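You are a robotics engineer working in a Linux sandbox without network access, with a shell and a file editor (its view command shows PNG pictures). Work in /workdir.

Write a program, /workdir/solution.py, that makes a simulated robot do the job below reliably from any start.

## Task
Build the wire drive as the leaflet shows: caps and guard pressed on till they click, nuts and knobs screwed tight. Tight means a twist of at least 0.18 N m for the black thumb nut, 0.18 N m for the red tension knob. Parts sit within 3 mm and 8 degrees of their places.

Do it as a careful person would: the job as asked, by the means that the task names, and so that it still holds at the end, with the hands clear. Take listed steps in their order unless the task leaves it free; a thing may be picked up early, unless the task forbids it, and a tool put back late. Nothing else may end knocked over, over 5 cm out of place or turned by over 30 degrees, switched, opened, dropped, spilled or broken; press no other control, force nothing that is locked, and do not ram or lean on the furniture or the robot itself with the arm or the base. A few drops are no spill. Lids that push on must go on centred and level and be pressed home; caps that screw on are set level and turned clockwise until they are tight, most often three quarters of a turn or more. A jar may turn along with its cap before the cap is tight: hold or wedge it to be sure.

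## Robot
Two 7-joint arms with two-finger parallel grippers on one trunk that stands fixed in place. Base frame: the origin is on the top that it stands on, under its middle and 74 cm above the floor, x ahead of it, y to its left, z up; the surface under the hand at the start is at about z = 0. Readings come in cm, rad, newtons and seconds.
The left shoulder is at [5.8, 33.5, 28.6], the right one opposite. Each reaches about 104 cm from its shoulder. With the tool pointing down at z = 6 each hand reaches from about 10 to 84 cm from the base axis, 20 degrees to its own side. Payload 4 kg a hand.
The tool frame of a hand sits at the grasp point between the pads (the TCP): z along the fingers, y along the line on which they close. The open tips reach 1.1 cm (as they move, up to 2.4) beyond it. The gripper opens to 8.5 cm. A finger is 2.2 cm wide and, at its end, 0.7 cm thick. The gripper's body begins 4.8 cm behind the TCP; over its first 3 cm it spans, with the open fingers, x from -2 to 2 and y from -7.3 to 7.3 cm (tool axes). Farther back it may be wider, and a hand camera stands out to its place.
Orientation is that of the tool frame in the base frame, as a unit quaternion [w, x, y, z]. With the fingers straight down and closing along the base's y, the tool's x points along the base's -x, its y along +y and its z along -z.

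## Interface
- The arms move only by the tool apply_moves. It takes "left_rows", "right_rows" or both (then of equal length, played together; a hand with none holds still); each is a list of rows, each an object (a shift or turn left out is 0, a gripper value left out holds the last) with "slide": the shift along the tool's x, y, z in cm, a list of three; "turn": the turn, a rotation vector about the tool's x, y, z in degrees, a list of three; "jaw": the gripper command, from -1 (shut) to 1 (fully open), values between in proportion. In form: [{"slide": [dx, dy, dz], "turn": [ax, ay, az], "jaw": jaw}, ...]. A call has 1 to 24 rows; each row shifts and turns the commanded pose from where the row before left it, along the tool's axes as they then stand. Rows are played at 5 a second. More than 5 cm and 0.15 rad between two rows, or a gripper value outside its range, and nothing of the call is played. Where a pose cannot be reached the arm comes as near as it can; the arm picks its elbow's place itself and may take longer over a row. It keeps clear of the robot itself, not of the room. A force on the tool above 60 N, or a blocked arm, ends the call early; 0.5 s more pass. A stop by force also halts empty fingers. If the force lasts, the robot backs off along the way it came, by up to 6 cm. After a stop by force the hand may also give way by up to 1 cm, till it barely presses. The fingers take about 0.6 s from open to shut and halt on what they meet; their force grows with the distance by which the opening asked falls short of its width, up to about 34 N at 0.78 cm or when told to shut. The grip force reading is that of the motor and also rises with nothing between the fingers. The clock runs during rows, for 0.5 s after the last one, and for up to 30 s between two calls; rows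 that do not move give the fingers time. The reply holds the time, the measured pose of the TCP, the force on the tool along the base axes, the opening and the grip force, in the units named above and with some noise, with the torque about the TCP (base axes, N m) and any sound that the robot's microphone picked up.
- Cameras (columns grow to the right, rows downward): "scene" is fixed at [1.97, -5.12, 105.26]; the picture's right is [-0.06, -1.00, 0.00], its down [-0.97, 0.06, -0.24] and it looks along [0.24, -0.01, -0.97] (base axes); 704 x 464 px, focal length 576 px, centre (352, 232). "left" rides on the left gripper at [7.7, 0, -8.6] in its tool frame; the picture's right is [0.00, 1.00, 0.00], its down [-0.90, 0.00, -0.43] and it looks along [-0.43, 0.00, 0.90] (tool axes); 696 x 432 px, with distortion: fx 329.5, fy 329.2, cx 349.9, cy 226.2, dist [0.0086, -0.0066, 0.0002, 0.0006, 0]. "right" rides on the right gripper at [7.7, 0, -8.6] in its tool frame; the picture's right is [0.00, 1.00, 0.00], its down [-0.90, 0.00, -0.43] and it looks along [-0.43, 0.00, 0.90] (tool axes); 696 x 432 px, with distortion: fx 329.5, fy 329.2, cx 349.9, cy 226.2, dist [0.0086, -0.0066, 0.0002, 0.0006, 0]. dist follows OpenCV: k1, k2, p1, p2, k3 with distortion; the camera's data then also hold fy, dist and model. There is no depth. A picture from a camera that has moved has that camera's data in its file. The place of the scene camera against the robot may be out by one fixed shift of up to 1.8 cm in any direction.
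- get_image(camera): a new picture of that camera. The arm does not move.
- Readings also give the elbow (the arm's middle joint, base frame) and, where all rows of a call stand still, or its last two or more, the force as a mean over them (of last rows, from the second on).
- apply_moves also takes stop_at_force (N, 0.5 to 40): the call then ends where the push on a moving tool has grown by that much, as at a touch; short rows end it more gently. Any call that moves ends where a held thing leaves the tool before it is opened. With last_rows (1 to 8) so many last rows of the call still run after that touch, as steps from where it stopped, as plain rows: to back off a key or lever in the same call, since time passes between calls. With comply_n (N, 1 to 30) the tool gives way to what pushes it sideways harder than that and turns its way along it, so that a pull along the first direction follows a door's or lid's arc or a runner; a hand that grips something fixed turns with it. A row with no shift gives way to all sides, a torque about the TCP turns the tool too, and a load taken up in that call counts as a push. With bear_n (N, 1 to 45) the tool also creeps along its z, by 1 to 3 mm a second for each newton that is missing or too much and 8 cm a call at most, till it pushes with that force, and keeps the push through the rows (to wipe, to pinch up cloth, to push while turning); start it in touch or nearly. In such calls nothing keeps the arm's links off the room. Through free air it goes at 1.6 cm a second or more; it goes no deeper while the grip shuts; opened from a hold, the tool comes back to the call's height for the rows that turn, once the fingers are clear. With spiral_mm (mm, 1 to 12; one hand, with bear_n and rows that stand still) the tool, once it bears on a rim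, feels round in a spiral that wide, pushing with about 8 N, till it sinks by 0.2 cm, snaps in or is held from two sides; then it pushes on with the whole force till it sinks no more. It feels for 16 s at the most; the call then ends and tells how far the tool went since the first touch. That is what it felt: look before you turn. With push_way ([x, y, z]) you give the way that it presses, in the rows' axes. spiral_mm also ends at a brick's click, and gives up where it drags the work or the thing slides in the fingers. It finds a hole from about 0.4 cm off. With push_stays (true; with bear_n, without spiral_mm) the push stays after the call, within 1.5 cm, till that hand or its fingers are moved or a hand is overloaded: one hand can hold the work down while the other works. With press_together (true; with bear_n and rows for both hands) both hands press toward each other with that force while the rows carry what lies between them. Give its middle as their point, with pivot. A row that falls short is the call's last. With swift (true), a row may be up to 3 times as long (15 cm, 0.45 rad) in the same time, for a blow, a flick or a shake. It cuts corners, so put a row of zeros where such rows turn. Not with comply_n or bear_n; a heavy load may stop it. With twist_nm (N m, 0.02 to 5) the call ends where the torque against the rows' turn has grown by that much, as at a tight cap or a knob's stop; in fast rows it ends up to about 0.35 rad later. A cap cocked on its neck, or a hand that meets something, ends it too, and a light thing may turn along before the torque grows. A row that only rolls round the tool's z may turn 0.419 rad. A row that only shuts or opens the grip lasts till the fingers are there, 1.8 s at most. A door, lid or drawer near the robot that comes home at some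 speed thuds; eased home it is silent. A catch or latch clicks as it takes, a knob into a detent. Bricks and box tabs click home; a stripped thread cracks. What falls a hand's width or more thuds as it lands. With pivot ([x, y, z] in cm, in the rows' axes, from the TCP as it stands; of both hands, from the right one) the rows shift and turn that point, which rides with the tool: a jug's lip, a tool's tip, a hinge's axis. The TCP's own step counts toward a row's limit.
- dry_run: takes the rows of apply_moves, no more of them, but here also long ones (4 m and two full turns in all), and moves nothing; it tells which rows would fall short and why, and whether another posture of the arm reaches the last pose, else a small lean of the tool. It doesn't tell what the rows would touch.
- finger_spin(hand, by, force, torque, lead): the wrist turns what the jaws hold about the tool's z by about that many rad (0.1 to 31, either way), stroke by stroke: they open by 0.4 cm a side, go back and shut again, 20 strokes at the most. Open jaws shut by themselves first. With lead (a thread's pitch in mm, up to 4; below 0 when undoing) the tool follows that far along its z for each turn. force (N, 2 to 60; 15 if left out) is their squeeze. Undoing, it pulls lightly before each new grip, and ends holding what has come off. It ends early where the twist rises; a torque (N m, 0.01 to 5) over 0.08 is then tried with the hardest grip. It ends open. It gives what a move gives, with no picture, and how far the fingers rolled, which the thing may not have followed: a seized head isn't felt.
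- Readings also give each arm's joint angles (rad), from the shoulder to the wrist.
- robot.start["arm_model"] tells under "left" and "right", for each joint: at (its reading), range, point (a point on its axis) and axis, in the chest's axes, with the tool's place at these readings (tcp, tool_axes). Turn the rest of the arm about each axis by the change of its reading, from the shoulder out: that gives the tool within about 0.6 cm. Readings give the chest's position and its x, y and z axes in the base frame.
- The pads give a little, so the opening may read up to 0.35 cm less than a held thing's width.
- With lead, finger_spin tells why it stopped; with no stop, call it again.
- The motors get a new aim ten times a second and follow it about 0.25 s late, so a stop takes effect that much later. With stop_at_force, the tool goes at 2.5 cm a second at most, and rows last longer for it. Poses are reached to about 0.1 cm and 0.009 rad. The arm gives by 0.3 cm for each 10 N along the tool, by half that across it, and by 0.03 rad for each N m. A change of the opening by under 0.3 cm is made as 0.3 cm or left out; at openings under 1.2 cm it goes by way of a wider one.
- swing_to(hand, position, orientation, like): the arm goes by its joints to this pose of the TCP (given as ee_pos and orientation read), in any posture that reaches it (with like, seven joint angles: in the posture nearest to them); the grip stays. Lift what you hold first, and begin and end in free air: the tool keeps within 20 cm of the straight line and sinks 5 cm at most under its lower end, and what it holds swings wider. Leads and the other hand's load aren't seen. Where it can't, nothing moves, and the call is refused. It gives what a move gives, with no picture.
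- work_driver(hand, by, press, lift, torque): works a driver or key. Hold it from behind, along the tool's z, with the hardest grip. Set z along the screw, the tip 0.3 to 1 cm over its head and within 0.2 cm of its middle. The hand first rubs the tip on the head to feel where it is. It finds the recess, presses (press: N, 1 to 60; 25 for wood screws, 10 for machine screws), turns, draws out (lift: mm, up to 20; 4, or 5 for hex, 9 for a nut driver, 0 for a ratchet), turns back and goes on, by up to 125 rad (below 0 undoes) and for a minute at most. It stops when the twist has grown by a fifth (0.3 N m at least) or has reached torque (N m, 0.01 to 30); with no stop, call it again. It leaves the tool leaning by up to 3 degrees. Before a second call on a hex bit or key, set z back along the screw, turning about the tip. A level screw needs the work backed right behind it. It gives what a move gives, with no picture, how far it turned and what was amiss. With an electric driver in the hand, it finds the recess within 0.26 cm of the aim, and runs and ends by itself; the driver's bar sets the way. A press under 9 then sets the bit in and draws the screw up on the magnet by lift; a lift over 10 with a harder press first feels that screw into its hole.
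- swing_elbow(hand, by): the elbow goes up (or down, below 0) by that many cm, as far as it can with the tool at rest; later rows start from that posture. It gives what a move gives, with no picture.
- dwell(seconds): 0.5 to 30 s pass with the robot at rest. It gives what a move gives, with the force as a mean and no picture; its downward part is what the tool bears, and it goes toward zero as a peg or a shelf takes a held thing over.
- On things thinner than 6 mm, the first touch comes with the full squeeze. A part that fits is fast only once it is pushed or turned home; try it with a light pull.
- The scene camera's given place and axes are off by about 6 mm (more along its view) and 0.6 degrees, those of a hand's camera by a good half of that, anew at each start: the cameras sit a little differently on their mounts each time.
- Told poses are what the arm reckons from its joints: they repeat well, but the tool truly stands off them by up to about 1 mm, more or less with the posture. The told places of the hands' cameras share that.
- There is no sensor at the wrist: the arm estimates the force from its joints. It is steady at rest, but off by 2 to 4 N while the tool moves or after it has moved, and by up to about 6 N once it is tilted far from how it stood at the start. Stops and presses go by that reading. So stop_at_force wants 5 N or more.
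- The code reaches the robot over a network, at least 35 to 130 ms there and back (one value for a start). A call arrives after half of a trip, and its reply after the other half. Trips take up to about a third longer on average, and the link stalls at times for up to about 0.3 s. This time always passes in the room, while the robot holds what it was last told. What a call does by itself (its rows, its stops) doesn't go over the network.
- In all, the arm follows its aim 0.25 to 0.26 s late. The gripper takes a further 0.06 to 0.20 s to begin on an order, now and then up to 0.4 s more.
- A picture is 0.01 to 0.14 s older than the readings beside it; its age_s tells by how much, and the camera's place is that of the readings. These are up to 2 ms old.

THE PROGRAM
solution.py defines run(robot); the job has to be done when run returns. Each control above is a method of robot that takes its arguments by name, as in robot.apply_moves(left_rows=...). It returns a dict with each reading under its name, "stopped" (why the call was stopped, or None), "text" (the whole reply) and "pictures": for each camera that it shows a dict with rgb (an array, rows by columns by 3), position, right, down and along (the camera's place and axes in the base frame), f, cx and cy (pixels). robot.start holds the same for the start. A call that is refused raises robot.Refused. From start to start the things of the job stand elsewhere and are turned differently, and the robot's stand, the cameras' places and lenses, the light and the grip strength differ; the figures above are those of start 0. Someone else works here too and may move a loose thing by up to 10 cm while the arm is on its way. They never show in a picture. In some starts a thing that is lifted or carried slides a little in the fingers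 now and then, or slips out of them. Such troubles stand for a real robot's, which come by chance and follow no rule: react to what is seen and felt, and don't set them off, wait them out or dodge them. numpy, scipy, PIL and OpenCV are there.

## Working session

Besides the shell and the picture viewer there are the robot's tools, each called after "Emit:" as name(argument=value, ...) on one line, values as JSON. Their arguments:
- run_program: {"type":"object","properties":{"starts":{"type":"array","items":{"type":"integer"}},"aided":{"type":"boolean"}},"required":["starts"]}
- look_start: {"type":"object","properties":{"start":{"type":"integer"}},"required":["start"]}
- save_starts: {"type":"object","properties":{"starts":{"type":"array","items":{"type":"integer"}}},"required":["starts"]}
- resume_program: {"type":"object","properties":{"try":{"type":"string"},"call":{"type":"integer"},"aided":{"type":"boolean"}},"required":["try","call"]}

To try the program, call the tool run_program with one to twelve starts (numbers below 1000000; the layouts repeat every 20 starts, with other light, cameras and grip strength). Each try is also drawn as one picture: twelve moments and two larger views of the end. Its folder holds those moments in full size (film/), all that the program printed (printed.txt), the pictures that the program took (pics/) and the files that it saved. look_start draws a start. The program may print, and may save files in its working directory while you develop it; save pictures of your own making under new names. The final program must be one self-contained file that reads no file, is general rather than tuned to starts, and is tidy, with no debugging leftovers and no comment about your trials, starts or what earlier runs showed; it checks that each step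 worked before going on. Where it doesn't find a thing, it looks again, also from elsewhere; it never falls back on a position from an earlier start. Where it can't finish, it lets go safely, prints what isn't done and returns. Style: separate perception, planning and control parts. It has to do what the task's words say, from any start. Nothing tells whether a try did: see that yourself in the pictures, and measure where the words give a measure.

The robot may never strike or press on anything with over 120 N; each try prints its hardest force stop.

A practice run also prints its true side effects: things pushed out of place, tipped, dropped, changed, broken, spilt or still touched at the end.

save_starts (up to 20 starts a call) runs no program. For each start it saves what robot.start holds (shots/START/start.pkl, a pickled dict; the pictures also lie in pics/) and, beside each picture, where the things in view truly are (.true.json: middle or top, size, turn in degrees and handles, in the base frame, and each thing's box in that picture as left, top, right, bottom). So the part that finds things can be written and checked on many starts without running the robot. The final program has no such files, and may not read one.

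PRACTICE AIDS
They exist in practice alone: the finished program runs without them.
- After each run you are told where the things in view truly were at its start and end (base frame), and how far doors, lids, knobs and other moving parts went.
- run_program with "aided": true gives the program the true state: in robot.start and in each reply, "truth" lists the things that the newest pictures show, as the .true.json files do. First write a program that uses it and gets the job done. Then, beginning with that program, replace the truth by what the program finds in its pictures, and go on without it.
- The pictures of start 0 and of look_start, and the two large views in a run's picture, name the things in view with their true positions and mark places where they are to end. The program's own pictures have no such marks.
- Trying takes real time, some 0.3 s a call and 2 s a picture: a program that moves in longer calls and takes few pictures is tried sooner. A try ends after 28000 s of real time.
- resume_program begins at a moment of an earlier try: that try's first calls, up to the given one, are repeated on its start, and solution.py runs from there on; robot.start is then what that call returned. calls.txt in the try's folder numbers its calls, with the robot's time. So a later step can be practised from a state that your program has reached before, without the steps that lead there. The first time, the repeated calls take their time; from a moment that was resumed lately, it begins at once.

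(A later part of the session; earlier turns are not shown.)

Emit:
run_program(starts=[60,61,62,63,64,65,66,67,68,69,70,71], aided=true)

```text
start 60: the program ran to its end; ended at 2441 s after 852 calls; force stops 0; side effects: none; picture: runs/031_start60/film.png
truly, at the start (base frame, cm): small gear middle [44.3, 19.1, 0.6], turned -116.0 degrees; blue wire guide middle [50.3, 11.9, 2.0], turned -156.0 degrees; white wire guide middle [57.4, 14.9, 2.0], turned -29.0 degrees; large gear middle [47.4, 28.6, 0.6], turned 13.0 degrees; pressure arm middle [34.8, -32.9, 1.6], turned 140.0 degrees; pressure roll middle [18.0, -28.2, 0.6], turned 27.0 degrees; large gear middle [21.3, 4.9, 0.6], turned -155.0 degrees; grooved feed roll middle [37.2, 25.9, 0.6], turned -100.0 degrees; pressure arm middle [50.2, -40.2, 1.6], turned -129.0 degrees; pressure roll middle [32.5, -23.3, 0.6], turned -129.0 degrees; gear guard middle [22.9, -37.3, 0.7], turned 101.0 degrees; axle cap middle [25.4, -50.1, 0.6], turned -65.0 degrees; red tension knob middle [43.6, -32.0, 1.1], turned -82.0 degrees; black thumb nut middle [34.4, 18.5, 1.5], turned -113.0 degrees; axle cap middle [35.7, -45.0, 0.6], turned -53.0 degrees; red tension knob middle [45.2, -19.2, 1.1], turned -157.0 degrees
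truly, at the end (base frame, cm): small gear middle [29.6, -6.0, 5.0], turned -101.0 degrees; blue wire guide middle [32.8, 1.5, 5.6], turned 90.0 degrees; white wire guide middle [32.8, -6.0, 5.6], turned 90.0 degrees; green wire guide middle [32.9, -13.5, 5.6], turned -90.0 degrees; large gear middle [31.0, -2.4, 5.0], turned -76.0 degrees; grooved feed roll middle [31.0, -9.6, 6.2], turned 59.0 degrees; pressure arm middle [34.8, -2.4, 6.0], turned -90.0 degrees; pressure roll middle [34.8, -9.6, 6.2], turned 96.0 degrees; large gear middle [31.0, -9.6, 5.0], turned 175.0 degrees; grooved feed roll middle [31.0, -2.4, 6.2], turned -130.0 degrees; pressure arm middle [34.8, -9.6, 6.0], turned -90.0 degrees; pressure roll middle [34.8, -2.4, 6.2], turned 145.0 degrees; gear guard middle [29.6, -6.0, 6.3], turned 25.0 degrees; black thumb nut middle [31.0, -9.6, 8.3], turned 122.0 degrees; axle cap middle [34.8, -9.6, 7.5], turned 91.0 degrees; red tension knob middle [34.7, 0.3, 7.7], turned 107.0 degrees
pressure arm: the fingers did not close on the part
pressure roll: let go for practice
pressure roll: let go for practice
gear guard: the part slipped out of the fingers
gear guard: the part slipped out of the fingers
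gear guard: let go for practice
gear guard: the part slipped out of the fingers
axle cap: let go for practice
axle cap: the part slipped out of the fingers
axle cap: the part does not show clearly
axle cap: let go for practice
black thumb nut: let go for practice
black thumb nut: let go for practice
red tension knob: let go for practice
red tension knob: let go for practice
red tension knob: the part slipped out of the fingers
The wire drive is built.

start 61: the program ran to its end; ended at 2568 s after 847 calls; force stops 0; side effects: none; picture: runs/031_start61/film.png
truly, at the start (base frame, cm): small gear middle [35.9, 24.4, 0.6], turned -123.0 degrees; blue wire guide middle [47.4, 19.8, 2.0], turned 46.0 degrees; white wire guide middle [18.8, 19.0, 2.0], turned -49.0 degrees; green wire guide middle [25.8, -21.5, 2.0], turned 60.0 degrees; large gear middle [45.4, 13.4, 0.6], turned -97.0 degrees; grooved feed roll middle [36.6, 9.9, 0.6], turned -87.0 degrees; pressure arm middle [8.9, -16.6, 1.6], turned 103.0 degrees; pressure roll middle [28.0, -37.5, 0.6], turned -134.0 degrees; large gear middle [22.2, 36.4, 0.6], turned 67.0 degrees; grooved feed roll middle [33.2, 16.2, 0.6], turned 92.0 degrees; pressure arm middle [53.9, -34.0, 1.6], turned 42.0 degrees; pressure roll middle [38.1, -33.6, 0.6], turned -166.0 degrees; gear guard middle [30.5, 8.5, 0.7], turned -113.0 degrees; black thumb nut middle [54.4, 24.8, 1.5], turned 34.0 degrees; axle cap middle [13.7, -11.1, 0.6], turned 29.0 degrees; red tension knob middle [44.7, -41.7, 1.1], turned -6.0 degrees
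truly, at the end (base frame, cm): small gear middle [29.6, -6.0, 5.0], turned -108.0 degrees; blue wire guide middle [32.9, 1.5, 5.6], turned -90.0 degrees; white wire guide middle [32.8, -6.0, 5.6], turned 90.0 degrees; green wire guide middle [32.9, -13.5, 5.6], turned 90.0 degrees; large gear middle [31.0, -2.4, 5.0], turned -157.0 degrees; grooved feed roll middle [31.0, -2.4, 6.2], turned -29.0 degrees; pressure arm middle [34.8, -9.6, 6.0], turned -90.0 degrees; pressure roll middle [34.8, -2.4, 6.2], turned 117.0 degrees; large gear middle [31.0, -9.6, 5.0], turned 111.0 degrees; grooved feed roll middle [31.0, -9.7, 6.2], turned 65.0 degrees; pressure arm middle [34.8, -2.4, 6.0], turned -90.0 degrees; pressure roll middle [34.7, -9.5, 6.2], turned 138.0 degrees; gear guard middle [29.6, -6.0, 6.3], turned -120.0 degrees; black thumb nut middle [31.0, -9.6, 8.3], turned -68.0 degrees; axle cap middle [34.8, -9.6, 7.5], turned -71.0 degrees; red tension knob middle [34.8, -12.3, 7.7], turned -132.0 degrees
grooved feed roll: let go for practice
grooved feed roll: let go for practice
pressure roll: let go for practice
pressure roll: let go for practice
gear guard: let go for practice
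axle cap: let go for practice
axle cap: let go for practice
axle cap: the fingers did not get down to the part
axle cap: the left hand did not arrive
black thumb nut: let go for practice
black thumb nut: let go for practice
red tension knob: let go for practice
red tension knob: let go for practice
The wire drive is built.

start 62: the program ran to its end; ended at 2023 s after 964 calls; force stops 0; side effects: drive roll on the floor; picture: runs/031_start62/film.png
truly, at the start (base frame, cm): small gear middle [13.2, -1.4, 0.6], turned -176.0 degrees; blue wire guide middle [41.4, 38.5, 2.0], turned 151.0 degrees; white wire guide middle [48.0, 33.9, 2.0], turned 150.0 degrees; green wire guide middle [38.4, 44.5, 2.0], turned -165.0 degrees; large gear middle [20.3, 5.4, 0.6], turned -103.0 degrees; grooved feed roll middle [22.8, 39.6, 0.6], turned 20.0 degrees; pressure arm middle [20.1, -15.0, 1.6], turned 57.0 degrees; pressure roll middle [55.9, -22.3, 0.6], turned -75.0 degrees; large gear middle [23.4, 23.6, 0.6], turned -17.0 degrees; grooved feed roll middle [41.1, 23.7, 0.6], turned -25.0 degrees; pressure arm middle [40.8, -27.5, 1.6], turned -100.0 degrees; pressure roll middle [29.9, -18.6, 0.6], turned 39.0 degrees; gear guard middle [48.2, -24.2, 0.7], turned -96.0 degrees; black thumb nut middle [18.7, 29.9, 1.5], turned 139.0 degrees; axle cap middle [31.8, -24.7, 0.6], turned 164.0 degrees; red tension knob middle [45.9, -17.1, 1.1], turned -39.0 degrees
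truly, at the end (base frame, cm): small gear middle [29.6, 4.0, 5.0], turned 1.0 degrees; blue wire guide middle [32.8, 11.5, 5.6], turned 90.0 degrees; white wire guide middle [32.9, 4.0, 5.6], turned 90.0 degrees; green wire guide middle [32.9, -3.5, 5.6], turned -90.0 degrees; large gear middle [31.0, 7.6, 5.0], turned -139.0 degrees; pressure arm middle [34.8, 0.4, 6.0], turned 90.0 degrees; pressure roll middle [55.9, -22.3, 0.6], turned -75.0 degrees; large gear middle [31.0, 0.4, 5.0], turned 2.0 degrees; grooved feed roll middle [31.0, 7.6, 6.2], turned 6.0 degrees; pressure arm middle [34.7, 7.6, 6.0], turned 90.0 degrees; pressure roll middle [29.9, -18.6, 0.6], turned 39.0 degrees; gear guard middle [48.2, -24.2, 0.7], turned -96.0 degrees; black thumb nut middle [18.7, 29.9, 1.5], turned 139.0 degrees; axle cap middle [31.8, -24.7, 0.6], turned 164.0 degrees; red tension knob middle [45.9, -17.1, 1.1], turned -39.0 degrees; black thumb nut middle [32.9, 29.9, 1.5], turned 85.0 degrees
green wire guide: let go for practice
small gear: let go for practice
large gear: let go for practice
large gear: let go for practice
pressure arm: let go for practice
pressure arm: let go for practice
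grooved feed roll: let go for practice
grooved feed roll: let go for practice
grooved feed roll: the part was not found
grooved feed roll: the part was not found
grooved feed roll: the part was not found
grooved feed roll: the part was not found
grooved feed roll: the part was not found
grooved feed roll: the part was not found
grooved feed roll: the part was not found
Not finished, because the grooved feed roll could not be fitted. Still to fit: grooved feed roll, pressure roll, pressure roll, gear guard, axle cap, axle cap, black thumb nut, black thumb nut, red tension knob, red tension knob.

start 63: the program ran to its end; ended at 2474 s after 896 calls; force stops 0; side effects: none; picture: runs/031_start63/film.png
truly, at the start (base frame, cm): small gear middle [57.1, 25.4, 0.6], turned -43.0 degrees; blue wire guide middle [16.8, 34.8, 2.0], turned -170.0 degrees; white wire guide middle [25.6, 37.1, 2.0], turned -164.0 degrees; green wire guide middle [25.6, 16.9, 2.0], turned 99.0 degrees; large gear middle [28.2, 9.6, 0.6], turned -152.0 degrees; grooved feed roll middle [27.2, 25.6, 0.6], turned -18.0 degrees; pressure arm middle [44.9, -21.8, 1.6], turned -37.0 degrees; pressure roll middle [21.3, -5.2, 0.6], turned -172.0 degrees; large gear middle [44.2, 14.4, 0.6], turned -97.0 degrees; grooved feed roll middle [12.9, 5.6, 0.6], turned -26.0 degrees; pressure arm middle [48.4, -40.7, 1.6], turned 63.0 degrees; pressure roll middle [14.9, -29.4, 0.6], turned 54.0 degrees; gear guard middle [12.5, -19.2, 0.7], turned 118.0 degrees; black thumb nut middle [45.2, 29.0, 1.5], turned -105.0 degrees; axle cap middle [51.6, 0.7, 0.6], turned 29.0 degrees; red tension knob middle [35.0, -39.7, 1.1], turned -80.0 degrees
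truly, at the end (base frame, cm): small gear middle [29.6, -6.0, 5.0], turned -28.0 degrees; blue wire guide middle [32.9, 1.5, 5.6], turned -89.0 degrees; white wire guide middle [32.8, -6.0, 5.6], turned 90.0 degrees; green wire guide middle [32.8, -13.5, 5.6], turned 90.0 degrees; large gear middle [30.9, -9.6, 5.0], turned 108.0 degrees; grooved feed roll middle [31.0, -2.4, 6.2], turned -92.0 degrees; pressure arm middle [34.8, -2.4, 6.0], turned 90.0 degrees; pressure roll middle [34.8, -2.4, 6.2], turned -96.0 degrees; large gear middle [31.0, -2.4, 5.0], turned -161.0 degrees; grooved feed roll middle [31.0, -9.6, 6.2], turned 144.0 degrees; pressure arm middle [34.8, -9.6, 6.0], turned 90.0 degrees; pressure roll middle [34.8, -9.6, 6.2], turned 83.0 degrees; gear guard middle [29.6, -6.0, 6.3], turned 14.0 degrees; black thumb nut middle [31.0, -9.6, 8.3], turned -77.0 degrees; axle cap middle [34.8, -2.4, 7.5], turned 83.0 degrees; red tension knob middle [34.7, -12.3, 7.7], turned 111.0 degrees
white wire guide: the part slipped out of the fingers
white wire guide: the fingers did not close on the part
large gear: let go for practice
large gear: let go for practice
pressure arm: let go for practice
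pressure arm: the part slipped out of the fingers
pressure arm: let go for practice
grooved feed roll: let go for practice
grooved feed roll: the part does not show clearly
grooved feed roll: let go for practice
pressure roll: let go for practice
pressure roll: let go for practice
gear guard: let go for practice
axle cap: let go for practice
axle cap: let go for practice
black thumb nut: let go for practice
black thumb nut: let go for practice
red tension knob: let go for practice
red tension knob: let go for practice
The wire drive is built.

start 64: the program ran to its end; ended at 3679 s after 2018 calls; force stops 0; side effects: none; picture: runs/031_start64/film.png
truly, at the start (base frame, cm): small gear middle [17.1, 14.9, 0.6], turned -32.0 degrees; blue wire guide middle [32.9, 21.1, 2.0], turned -127.0 degrees; white wire guide middle [33.3, 11.0, 2.0], turned -35.0 degrees; green wire guide middle [20.3, 4.5, 2.0], turned 122.0 degrees; large gear middle [41.8, 27.2, 0.6], turned 49.0 degrees; grooved feed roll middle [10.9, 4.3, 0.6], turned -11.0 degrees; pressure arm middle [17.7, -28.1, 1.6], turned -164.0 degrees; pressure roll middle [27.7, -22.9, 0.6], turned -30.0 degrees; large gear middle [26.3, 30.4, 0.6], turned -155.0 degrees; grooved feed roll middle [49.3, 20.2, 0.6], turned -93.0 degrees; pressure arm middle [30.0, -36.6, 1.6], turned 54.0 degrees; pressure roll middle [22.1, -3.4, 0.6], turned 29.0 degrees; gear guard middle [43.8, -32.3, 0.7], turned -45.0 degrees; black thumb nut middle [49.3, 13.3, 1.5], turned -138.0 degrees; axle cap middle [12.8, -11.2, 0.6], turned -141.0 degrees; red tension knob middle [18.1, -10.3, 1.1], turned 16.0 degrees
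truly, at the end (base frame, cm): small gear middle [29.6, -6.0, 5.0], turned -2.0 degrees; blue wire guide middle [32.9, 1.5, 5.6], turned 90.0 degrees; white wire guide middle [32.9, -6.0, 5.6], turned -89.0 degrees; green wire guide middle [32.9, -13.5, 5.6], turned 90.0 degrees; large gear middle [31.0, -2.3, 5.0], turned -25.0 degrees; grooved feed roll middle [31.0, -9.6, 6.2], turned 85.0 degrees; pressure arm middle [34.8, -9.6, 6.0], turned 90.0 degrees; pressure roll middle [34.8, -9.6, 6.2], turned 24.0 degrees; large gear middle [31.0, -9.6, 5.0], turned -107.0 degrees; grooved feed roll middle [31.0, -2.3, 6.2], turned -115.0 degrees; pressure arm middle [34.8, -2.4, 6.0], turned 90.0 degrees; pressure roll middle [34.8, -2.4, 6.2], turned 112.0 degrees; gear guard middle [29.6, -6.0, 6.3], turned -32.0 degrees; black thumb nut middle [31.0, -9.6, 8.3], turned 6.0 degrees; axle cap middle [34.8, -2.4, 7.5], turned 111.0 degrees; red tension knob middle [34.8, 0.3, 7.7], turned -178.0 degrees
grooved feed roll: let go for practice
pressure roll: let go for practice
pressure roll: let go for practice
gear guard: let go for practice
axle cap: let go for practice
axle cap: let go for practice
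black thumb nut: let go for practice
black thumb nut: let go for practice
red tension knob: let go for practice
red tension knob: let go for practice
red tension knob: the part could not be taken
red tension knob: the part could not be taken
red tension knob: the part could not be taken
red tension knob: the part could not be taken
red tension knob: the part could not be taken
red tension knob: the part could not be taken
red tension knob: the part could not be taken
Not finished, because the red tension knob could not be fitted. Still to fit: red tension knob.

start 65: the program ran to its end; ended at 2348 s after 806 calls; force stops 0; side effects: none; picture: runs/031_start65/film.png
truly, at the start (base frame, cm): small gear middle [20.8, -19.3, 0.6], turned -51.0 degrees; blue wire guide middle [33.9, 5.2, 2.0], turned 4.0 degrees; white wire guide middle [26.4, 7.7, 2.0], turned 36.0 degrees; green wire guide middle [46.9, 8.8, 2.0], turned 27.0 degrees; large gear middle [31.4, 23.9, 0.6], turned 99.0 degrees; grooved feed roll middle [38.8, 20.5, 0.6], turned 165.0 degrees; pressure arm middle [60.3, -39.9, 1.6], turned 161.0 degrees; pressure roll middle [40.2, -51.3, 0.6], turned 45.0 degrees; large gear middle [19.5, -6.1, 0.6], turned 61.0 degrees; grooved feed roll middle [39.9, 2.6, 0.6], turned -100.0 degrees; pressure arm middle [35.3, -33.0, 1.6], turned -114.0 degrees; pressure roll middle [45.7, -39.0, 0.6], turned 50.0 degrees; gear guard middle [23.5, -35.4, 0.7], turned -17.0 degrees; black thumb nut middle [46.4, -1.7, 1.5], turned 44.0 degrees; axle cap middle [24.6, -44.5, 0.6], turned -78.0 degrees; red tension knob middle [54.2, -48.7, 1.1], turned 120.0 degrees
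truly, at the end (base frame, cm): small gear middle [29.6, -16.0, 5.0], turned 39.0 degrees; blue wire guide middle [32.9, -8.5, 5.6], turned -90.0 degrees; white wire guide middle [32.9, -16.0, 5.6], turned -90.0 degrees; green wire guide middle [32.9, -23.5, 5.6], turned -90.0 degrees; large gear middle [31.0, -19.6, 5.0], turned 24.0 degrees; grooved feed roll middle [31.0, -12.4, 6.2], turned 154.0 degrees; pressure arm middle [34.8, -19.6, 6.0], turned -90.0 degrees; pressure roll middle [34.8, -12.5, 6.2], turned 54.0 degrees; large gear middle [31.0, -12.4, 5.0], turned 106.0 degrees; grooved feed roll middle [31.0, -19.6, 6.2], turned 153.0 degrees; pressure arm middle [34.8, -12.4, 6.0], turned -90.0 degrees; pressure roll middle [34.8, -19.6, 6.2], turned 163.0 degrees; gear guard middle [29.6, -16.0, 6.3], turned -15.0 degrees; black thumb nut middle [31.0, -19.6, 8.3], turned 78.0 degrees; axle cap middle [34.8, -19.6, 7.5], turned 76.0 degrees; red tension knob middle [34.8, -9.7, 7.7], turned 148.0 degrees
pressure roll: let go for practice
pressure roll: let go for practice
gear guard: the part slipped out of the fingers
gear guard: let go for practice
axle cap: let go for practice
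axle cap: the part slipped out of the fingers
axle cap: let go for practice
black thumb nut: let go for practice
black thumb nut: let go for practice
red tension knob: let go for practice
red tension knob: the part slipped out of the fingers
red tension knob: let go for practice
red tension knob: the part does not show clearly
The wire drive is built.

start 66: the program ran to its end; ended at 3627 s after 1422 calls; force stops 0; side effects: none; picture: runs/031_start66/film.png
truly, at the start (base frame, cm): small gear middle [23.8, 13.0, 0.6], turned 54.0 degrees; blue wire guide middle [39.6, 12.1, 2.0], turned -53.0 degrees; white wire guide middle [16.6, -1.8, 2.0], turned 125.0 degrees; green wire guide middle [36.8, 23.9, 2.0], turned 159.0 degrees; large gear middle [12.9, 24.9, 0.6], turned 26.0 degrees; grooved feed roll middle [33.8, 17.3, 0.6], turned -130.0 degrees; pressure arm middle [37.4, -43.5, 1.6], turned -162.0 degrees; pressure roll middle [40.7, -27.3, 0.6], turned -18.0 degrees; large gear middle [50.5, 14.8, 0.6], turned -153.0 degrees; grooved feed roll middle [20.5, 30.3, 0.6], turned 12.0 degrees; pressure arm middle [15.5, -42.5, 1.6], turned 143.0 degrees; pressure roll middle [33.9, -37.5, 0.6], turned 112.0 degrees; gear guard middle [5.8, -22.9, 0.7], turned -96.0 degrees; black thumb nut middle [16.1, 17.8, 1.5], turned 38.0 degrees; axle cap middle [48.3, -37.3, 0.6], turned 85.0 degrees; red tension knob middle [30.6, -27.4, 1.1], turned -133.0 degrees
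truly, at the end (base frame, cm): small gear middle [24.5, -11.0, 5.0], turned 133.0 degrees; blue wire guide middle [27.9, -3.5, 5.6], turned -90.0 degrees; white wire guide middle [27.8, -11.0, 5.6], turned 90.0 degrees; green wire guide middle [27.9, -18.5, 5.6], turned 90.0 degrees; large gear middle [26.0, -14.6, 5.0], turned -117.0 degrees; grooved feed roll middle [26.0, -7.4, 6.2], turned -93.0 degrees; pressure arm middle [29.8, -7.4, 6.0], turned 90.0 degrees; pressure roll middle [29.8, -7.4, 6.2], turned -48.0 degrees; large gear middle [26.0, -7.4, 5.0], turned -114.0 degrees; grooved feed roll middle [25.9, -14.6, 6.2], turned 68.0 degrees; pressure arm middle [29.8, -14.6, 6.0], turned 90.0 degrees; pressure roll middle [29.8, -14.6, 6.2], turned -83.0 degrees; gear guard middle [24.6, -11.0, 6.3], turned 58.0 degrees; black thumb nut middle [26.0, -14.6, 8.3], turned 3.0 degrees; axle cap middle [29.8, -14.6, 7.5], turned 33.0 degrees; red tension knob middle [29.7, -17.3, 7.7], turned 170.0 degrees
green wire guide: let go for practice
small gear: let go for practice
large gear: let go for practice
large gear: the part slipped out of the fingers
large gear: let go for practice
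pressure arm: let go for practice
pressure arm: let go for practice
grooved feed roll: let go for practice
grooved feed roll: let go for practice
pressure roll: let go for practice
pressure roll: let go for practice
gear guard: let go for practice
gear guard: the part slipped out of the fingers
axle cap: let go for practice
axle cap: let go for practice
black thumb nut: let go for practice
black thumb nut: let go for practice
black thumb nut: the part was not found
black thumb nut: the part was not found
red tension knob: let go for practice
red tension knob: let go for practice
red tension knob: the part slipped out of the fingers
The wire drive is built.

start 67: the program ran to its end; ended at 2766 s after 1244 calls; force stops 0; side effects: none; picture: runs/031_start67/film.png
truly, at the start (base frame, cm): small gear middle [13.0, -13.1, 0.6], turned 104.0 degrees; blue wire guide middle [18.7, 2.0, 2.0], turned 31.0 degrees; white wire guide middle [19.9, 19.9, 2.0], turned 79.0 degrees; green wire guide middle [44.5, 12.0, 2.0], turned 5.0 degrees; large gear middle [20.0, -7.5, 0.6], turned 175.0 degrees; grooved feed roll middle [47.0, 25.7, 0.6], turned 129.0 degrees; pressure arm middle [43.8, -34.2, 1.6], turned -73.0 degrees; pressure roll middle [24.7, -42.4, 0.6], turned 23.0 degrees; large gear middle [32.5, 27.3, 0.6], turned -122.0 degrees; grooved feed roll middle [34.8, 8.2, 0.6], turned 173.0 degrees; pressure arm middle [54.5, -42.9, 1.6], turned -14.0 degrees; pressure roll middle [37.1, -43.2, 0.6], turned -124.0 degrees; gear guard middle [16.1, -23.2, 0.7], turned -56.0 degrees; black thumb nut middle [19.0, 11.9, 1.5], turned -38.0 degrees; axle cap middle [45.7, -24.7, 0.6], turned -164.0 degrees; red tension knob middle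 [16.3, -33.2, 1.1], turned 120.0 degrees
truly, at the end (base frame, cm): small gear middle [29.6, -6.0, 5.0], turned -91.0 degrees; blue wire guide middle [32.9, 1.5, 5.6], turned 90.0 degrees; white wire guide middle [32.8, -6.0, 5.6], turned -90.0 degrees; green wire guide middle [32.9, -13.5, 5.6], turned -90.0 degrees; large gear middle [31.0, -2.4, 5.0], turned -125.0 degrees; grooved feed roll middle [31.0, -2.4, 6.2], turned 96.0 degrees; pressure arm middle [34.8, -2.4, 6.0], turned 90.0 degrees; pressure roll middle [34.7, -9.6, 6.2], turned -171.0 degrees; large gear middle [31.0, -9.6, 5.0], turned 164.0 degrees; grooved feed roll middle [31.0, -9.6, 6.2], turned -77.0 degrees; pressure arm middle [34.7, -9.6, 6.0], turned 90.0 degrees; pressure roll middle [34.8, -2.4, 6.2], turned -125.0 degrees; gear guard middle [29.5, -6.0, 6.3], turned 32.0 degrees; black thumb nut middle [31.0, -2.4, 8.3], turned -7.0 degrees; axle cap middle [34.8, -2.4, 7.5], turned -156.0 degrees; red tension knob middle [34.7, -12.3, 7.7], turned 116.0 degrees
small gear: the fingers did not close on the part
grooved feed roll: the part slipped out of the fingers
grooved feed roll: the part slipped out of the fingers
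axle cap: let go for practice
axle cap: let go for practice
axle cap: the part slipped out of the fingers
black thumb nut: let go for practice
black thumb nut: the part slipped out of the fingers
black thumb nut: let go for practice
red tension knob: let go for practice
red tension knob: let go for practice
red tension knob: the part could not be taken
red tension knob: the part could not be taken
red tension knob: the part could not be taken
The wire drive is built.

start 68: the program ran to its end; ended at 1455 s after 1167 calls; force stops 0; side effects: none; picture: runs/031_start68/film.png
truly, at the start (base frame, cm): small gear middle [34.3, 25.2, 0.6], turned -62.0 degrees; blue wire guide middle [49.6, 35.8, 2.0], turned 136.0 degrees; white wire guide middle [32.5, 19.7, 2.0], turned -48.0 degrees; green wire guide middle [29.1, 31.5, 2.0], turned 79.0 degrees; large gear middle [18.6, -11.5, 0.6], turned -43.0 degrees; grooved feed roll middle [19.9, 12.6, 0.6], turned 62.0 degrees; pressure arm middle [40.6, -23.0, 1.6], turned 125.0 degrees; pressure roll middle [10.0, -20.1, 0.6], turned -55.0 degrees; large gear middle [37.6, 34.4, 0.6], turned -43.0 degrees; pressure arm middle [36.3, -30.9, 1.6], turned 28.0 degrees; pressure roll middle [33.0, -47.8, 0.6], turned 47.0 degrees; gear guard middle [25.6, -25.2, 0.7], turned 145.0 degrees; black thumb nut middle [41.8, 13.3, 1.5], turned 161.0 degrees; axle cap middle [41.5, -16.6, 0.6], turned 88.0 degrees; red tension knob middle [55.4, -23.0, 1.1], turned 121.0 degrees; black thumb nut middle [24.4, 42.4, 1.5], turned -86.0 degrees
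truly, at the end (base frame, cm): small gear middle [34.3, 25.2, 0.6], turned -62.0 degrees; blue wire guide middle [32.9, 6.5, 5.6], turned 91.0 degrees; white wire guide middle [32.9, 6.5, 9.6], turned -69.0 degrees; green wire guide middle [29.1, 31.5, 2.0], turned 79.0 degrees; large gear middle [18.6, -11.5, 0.6], turned -43.0 degrees; grooved feed roll middle [19.9, 12.6, 0.6], turned 62.0 degrees; pressure arm middle [40.6, -23.0, 1.6], turned 125.0 degrees; pressure roll middle [10.0, -20.1, 0.6], turned -55.0 degrees; large gear middle [37.6, 34.4, 0.6], turned -43.0 degrees; grooved feed roll middle [21.4, 22.5, 0.6], turned -78.0 degrees; pressure arm middle [36.3, -30.9, 1.6], turned 28.0 degrees; pressure roll middle [33.0, -47.8, 0.6], turned 47.0 degrees; gear guard middle [25.6, -25.2, 0.7], turned 145.0 degrees; axle cap middle [41.5, -16.6, 0.6], turned 88.0 degrees; red tension knob middle [55.4, -23.0, 1.1], turned 121.0 degrees; black thumb nut middle [24.4, 42.4, 1.5], turned -86.0 degrees
white wire guide: let go for practice
white wire guide: the part could not be taken
white wire guide: the part could not be taken
white wire guide: the part could not be taken
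white wire guide: the part could not be taken
white wire guide: the part could not be taken
white wire guide: the part could not be taken
white wire guide: the part could not be taken
Not finished, because the white wire guide could not be fitted. Still to fit: white wire guide, green wire guide, small gear, large gear, large gear, pressure arm, pressure arm, grooved feed roll, grooved feed roll, pressure roll, pressure roll, gear guard, axle cap, axle cap, black thumb nut, black thumb nut, red tension knob, red tension knob.

start 69: the program ran to its end; ended at 2914 s after 1107 calls; force stops 0; side effects: none; picture: runs/031_start69/film.png
truly, at the start (base frame, cm): small gear middle [25.4, 23.4, 0.6], turned -89.0 degrees; blue wire guide middle [31.5, 12.7, 2.0], turned 86.0 degrees; white wire guide middle [35.0, 26.1, 2.0], turned 13.0 degrees; green wire guide middle [54.1, 18.2, 2.0], turned -48.0 degrees; large gear middle [12.0, -9.9, 0.6], turned -163.0 degrees; grooved feed roll middle [33.1, 5.4, 0.6], turned 89.0 degrees; pressure arm middle [40.9, -47.7, 1.6], turned 138.0 degrees; pressure roll middle [56.6, -42.6, 0.6], turned 138.0 degrees; large gear middle [40.5, 7.7, 0.6], turned 62.0 degrees; grooved feed roll middle [23.6, 14.2, 0.6], turned -145.0 degrees; pressure arm middle [15.6, -23.9, 1.6], turned -7.0 degrees; pressure roll middle [50.6, -51.5, 0.6], turned 179.0 degrees; gear guard middle [22.6, -35.9, 0.7], turned -97.0 degrees; black thumb nut middle [39.8, 18.1, 1.5], turned -41.0 degrees; axle cap middle [41.8, -33.5, 0.6], turned 54.0 degrees; red tension knob middle [43.6, -40.0, 1.1], turned 154.0 degrees
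truly, at the end (base frame, cm): small gear middle [29.6, -11.0, 5.0], turned 113.0 degrees; blue wire guide middle [32.9, -3.5, 5.6], turned 90.0 degrees; white wire guide middle [32.9, -11.0, 5.6], turned 90.0 degrees; green wire guide middle [32.9, -18.5, 5.6], turned 91.0 degrees; large gear middle [31.0, -14.6, 5.0], turned -80.0 degrees; grooved feed roll middle [31.0, -7.4, 6.2], turned 123.0 degrees; pressure arm middle [34.8, -7.4, 6.0], turned -90.0 degrees; pressure roll middle [34.8, -7.4, 6.2], turned 121.0 degrees; large gear middle [31.0, -7.4, 5.0], turned -156.0 degrees; grooved feed roll middle [31.0, -14.6, 6.2], turned 76.0 degrees; pressure arm middle [34.8, -14.6, 6.0], turned -90.0 degrees; pressure roll middle [34.8, -14.5, 6.2], turned 176.0 degrees; gear guard middle [29.6, -11.0, 6.3], turned -143.0 degrees; black thumb nut middle [31.0, -7.4, 8.3], turned -41.0 degrees; axle cap middle [34.8, -7.4, 7.5], turned -87.0 degrees; red tension knob middle [34.8, -4.7, 7.7], turned -162.0 degrees
white wire guide: let go for practice
green wire guide: let go for practice
small gear: the part slipped out of the fingers
small gear: let go for practice
large gear: let go for practice
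large gear: the fingers did not close on the part
large gear: the part slipped out of the fingers
large gear: let go for practice
pressure arm: let go for practice
pressure arm: let go for practice
grooved feed roll: let go for practice
grooved feed roll: the part slipped out of the fingers
grooved feed roll: let go for practice
pressure roll: let go for practice
pressure roll: let go for practice
gear guard: let go for practice
axle cap: the part slipped out of the fingers
axle cap: let go for practice
black thumb nut: let go for practice
black thumb nut: let go for practice
red tension knob: let go for practice
red tension knob: the part slipped out of the fingers
red tension knob: let go for practice
The wire drive is built.

start 70: the program ran to its end; ended at 3123 s after 1189 calls; force stops 0; side effects: none; picture: runs/031_start70/film.png
truly, at the start (base frame, cm): small gear middle [16.3, 12.2, 0.6], turned 127.0 degrees; blue wire guide middle [24.2, 17.3, 2.0], turned -76.0 degrees; white wire guide middle [25.4, 9.9, 2.0], turned -71.0 degrees; green wire guide middle [37.8, 8.3, 2.0], turned -61.0 degrees; large gear middle [19.3, 2.1, 0.6], turned -129.0 degrees; grooved feed roll middle [45.2, 34.9, 0.6], turned 101.0 degrees; pressure arm middle [49.5, -43.3, 1.6], turned -144.0 degrees; pressure roll middle [36.2, -31.5, 0.6], turned -153.0 degrees; large gear middle [49.3, 14.2, 0.6], turned 134.0 degrees; grooved feed roll middle [51.9, 28.4, 0.6], turned -65.0 degrees; pressure arm middle [16.7, -12.3, 1.6], turned -17.0 degrees; pressure roll middle [22.5, -44.7, 0.6], turned 130.0 degrees; gear guard middle [36.3, -20.6, 0.7], turned -156.0 degrees; black thumb nut middle [38.1, 30.3, 1.5], turned 12.0 degrees; axle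 cap middle [20.6, -22.0, 0.6], turned -106.0 degrees; red tension knob middle [38.6, -38.7, 1.1], turned 18.0 degrees
truly, at the end (base frame, cm): small gear middle [29.6, -6.0, 5.0], turned -160.0 degrees; blue wire guide middle [32.9, 1.5, 5.6], turned 89.0 degrees; white wire guide middle [32.8, -6.0, 5.6], turned 91.0 degrees; green wire guide middle [32.8, -13.5, 5.6], turned -91.0 degrees; large gear middle [30.9, -9.6, 5.0], turned 176.0 degrees; grooved feed roll middle [31.0, -2.5, 6.2], turned 87.0 degrees; pressure arm middle [34.8, -2.5, 6.0], turned 90.0 degrees; pressure roll middle [34.8, -2.4, 6.2], turned 138.0 degrees; large gear middle [31.0, -2.5, 5.0], turned 123.0 degrees; grooved feed roll middle [31.0, -9.6, 6.2], turned -114.0 degrees; pressure arm middle [34.7, -9.6, 6.0], turned 90.0 degrees; pressure roll middle [34.8, -9.6, 6.2], turned -62.0 degrees; gear guard middle [29.5, -6.0, 6.3], turned -63.0 degrees; black thumb nut middle [31.0, -2.4, 8.3], turned -41.0 degrees; axle cap middle [34.7, -9.6, 7.5], turned 10.0 degrees; red tension knob middle [34.7, -12.4, 7.7], turned -62.0 degrees
blue wire guide: let go for practice
white wire guide: let go for practice
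green wire guide: let go for practice
small gear: the part slipped out of the fingers
small gear: let go for practice
large gear: the part slipped out of the fingers
large gear: let go for practice
pressure arm: let go for practice
pressure arm: the part slipped out of the fingers
grooved feed roll: the part slipped out of the fingers
grooved feed roll: the part slipped out of the fingers
grooved feed roll: let go for practice
pressure roll: let go for practice
pressure roll: the part slipped out of the fingers
gear guard: let go for practice
axle cap: let go for practice
axle cap: let go for practice
black thumb nut: let go for practice
black thumb nut: let go for practice
red tension knob: the part slipped out of the fingers
red tension knob: let go for practice
red tension knob: let go for practice
red tension knob: the part does not show clearly
The wire drive is built.

start 71: the program ran to its end; ended at 2040 s after 618 calls; force stops 0; side effects: none; picture: runs/031_start71/film.png
truly, at the start (base frame, cm): small gear middle [33.8, 18.2, 0.6], turned -97.0 degrees; blue wire guide middle [47.0, 19.8, 2.0], turned -170.0 degrees; green wire guide middle [37.1, 34.3, 2.0], turned -99.0 degrees; grooved feed roll middle [27.4, 27.3, 0.6], turned 119.0 degrees; pressure arm middle [20.2, 3.1, 1.6], turned 151.0 degrees; pressure roll middle [32.6, -37.3, 0.6], turned -170.0 degrees; large gear middle [45.0, 26.4, 0.6], turned 25.0 degrees; grooved feed roll middle [30.9, 33.8, 0.6], turned 15.0 degrees; pressure arm middle [41.1, -11.7, 1.6], turned 67.0 degrees; pressure roll middle [27.9, -12.8, 0.6], turned -148.0 degrees; gear guard middle [26.1, -24.2, 0.7], turned -38.0 degrees; black thumb nut middle [43.0, 36.7, 1.5], turned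 -137.0 degrees; axle cap middle [48.3, -18.0, 0.6], turned 45.0 degrees; red tension knob middle [17.6, -3.6, 1.1], turned -19.0 degrees; black thumb nut middle [54.0, 34.0, 1.5], turned -82.0 degrees; axle cap middle [21.6, -14.4, 0.6], turned 80.0 degrees
truly, at the end (base frame, cm): small gear middle [29.5, 4.0, 5.0], turned -21.0 degrees; blue wire guide middle [32.8, 11.5, 5.6], turned 90.0 degrees; white wire guide middle [32.8, 4.0, 5.6], turned 90.0 degrees; green wire guide middle [32.9, -3.5, 5.6], turned 90.0 degrees; large gear middle [31.0, 0.4, 5.0], turned -46.0 degrees; grooved feed roll middle [30.9, 0.4, 6.2], turned -124.0 degrees; pressure arm middle [34.7, 7.6, 6.0], turned 90.0 degrees; pressure roll middle [34.6, 7.7, 6.2], turned 176.0 degrees; large gear middle [30.9, 7.7, 5.0], turned -49.0 degrees; grooved feed roll middle [30.9, 7.6, 6.2], turned -28.0 degrees; pressure arm middle [34.7, 0.5, 6.0], turned 90.0 degrees; pressure roll middle [34.7, 0.5, 6.2], turned -174.0 degrees; gear guard middle [29.5, 4.0, 6.3], turned -171.0 degrees; black thumb nut middle [30.9, 7.6, 8.3], turned -161.0 degrees; axle cap middle [34.7, 0.5, 7.5], turned 29.0 degrees; red tension knob middle [34.7, -2.2, 7.7], turned 161.0 degrees
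axle cap: let go for practice
axle cap: the part does not show clearly
axle cap: let go for practice
axle cap: there is no way to take the part
black thumb nut: let go for practice
black thumb nut: let go for practice
red tension knob: let go for practice
red tension knob: let go for practice
The wire drive is built.
```

```bash
cd /workdir; ls; wc -l src/*.py; ls runs | tail -15
```

```text
dev
pics
runs
shots
solution.py
src
start0
view
    16 src/00_head.py
   260 src/10_geometry.py
   223 src/20_product.py
    46 src/25_gripper.py
   145 src/30_edges.py
   146 src/35_fit.py
   300 src/40_detect.py
   147 src/42_fallen.py
    91 src/45_bench.py
    89 src/50_reach.py
   355 src/55_grips.py
   208 src/60_hand.py
   409 src/70_build.py
  2435 total
028_start51
029_start51
030_start0
031_start60
031_start61
031_start62
031_start63
031_start64
031_start65
031_start66
031_start67
031_start68
031_start69
031_start70
031_start71
```

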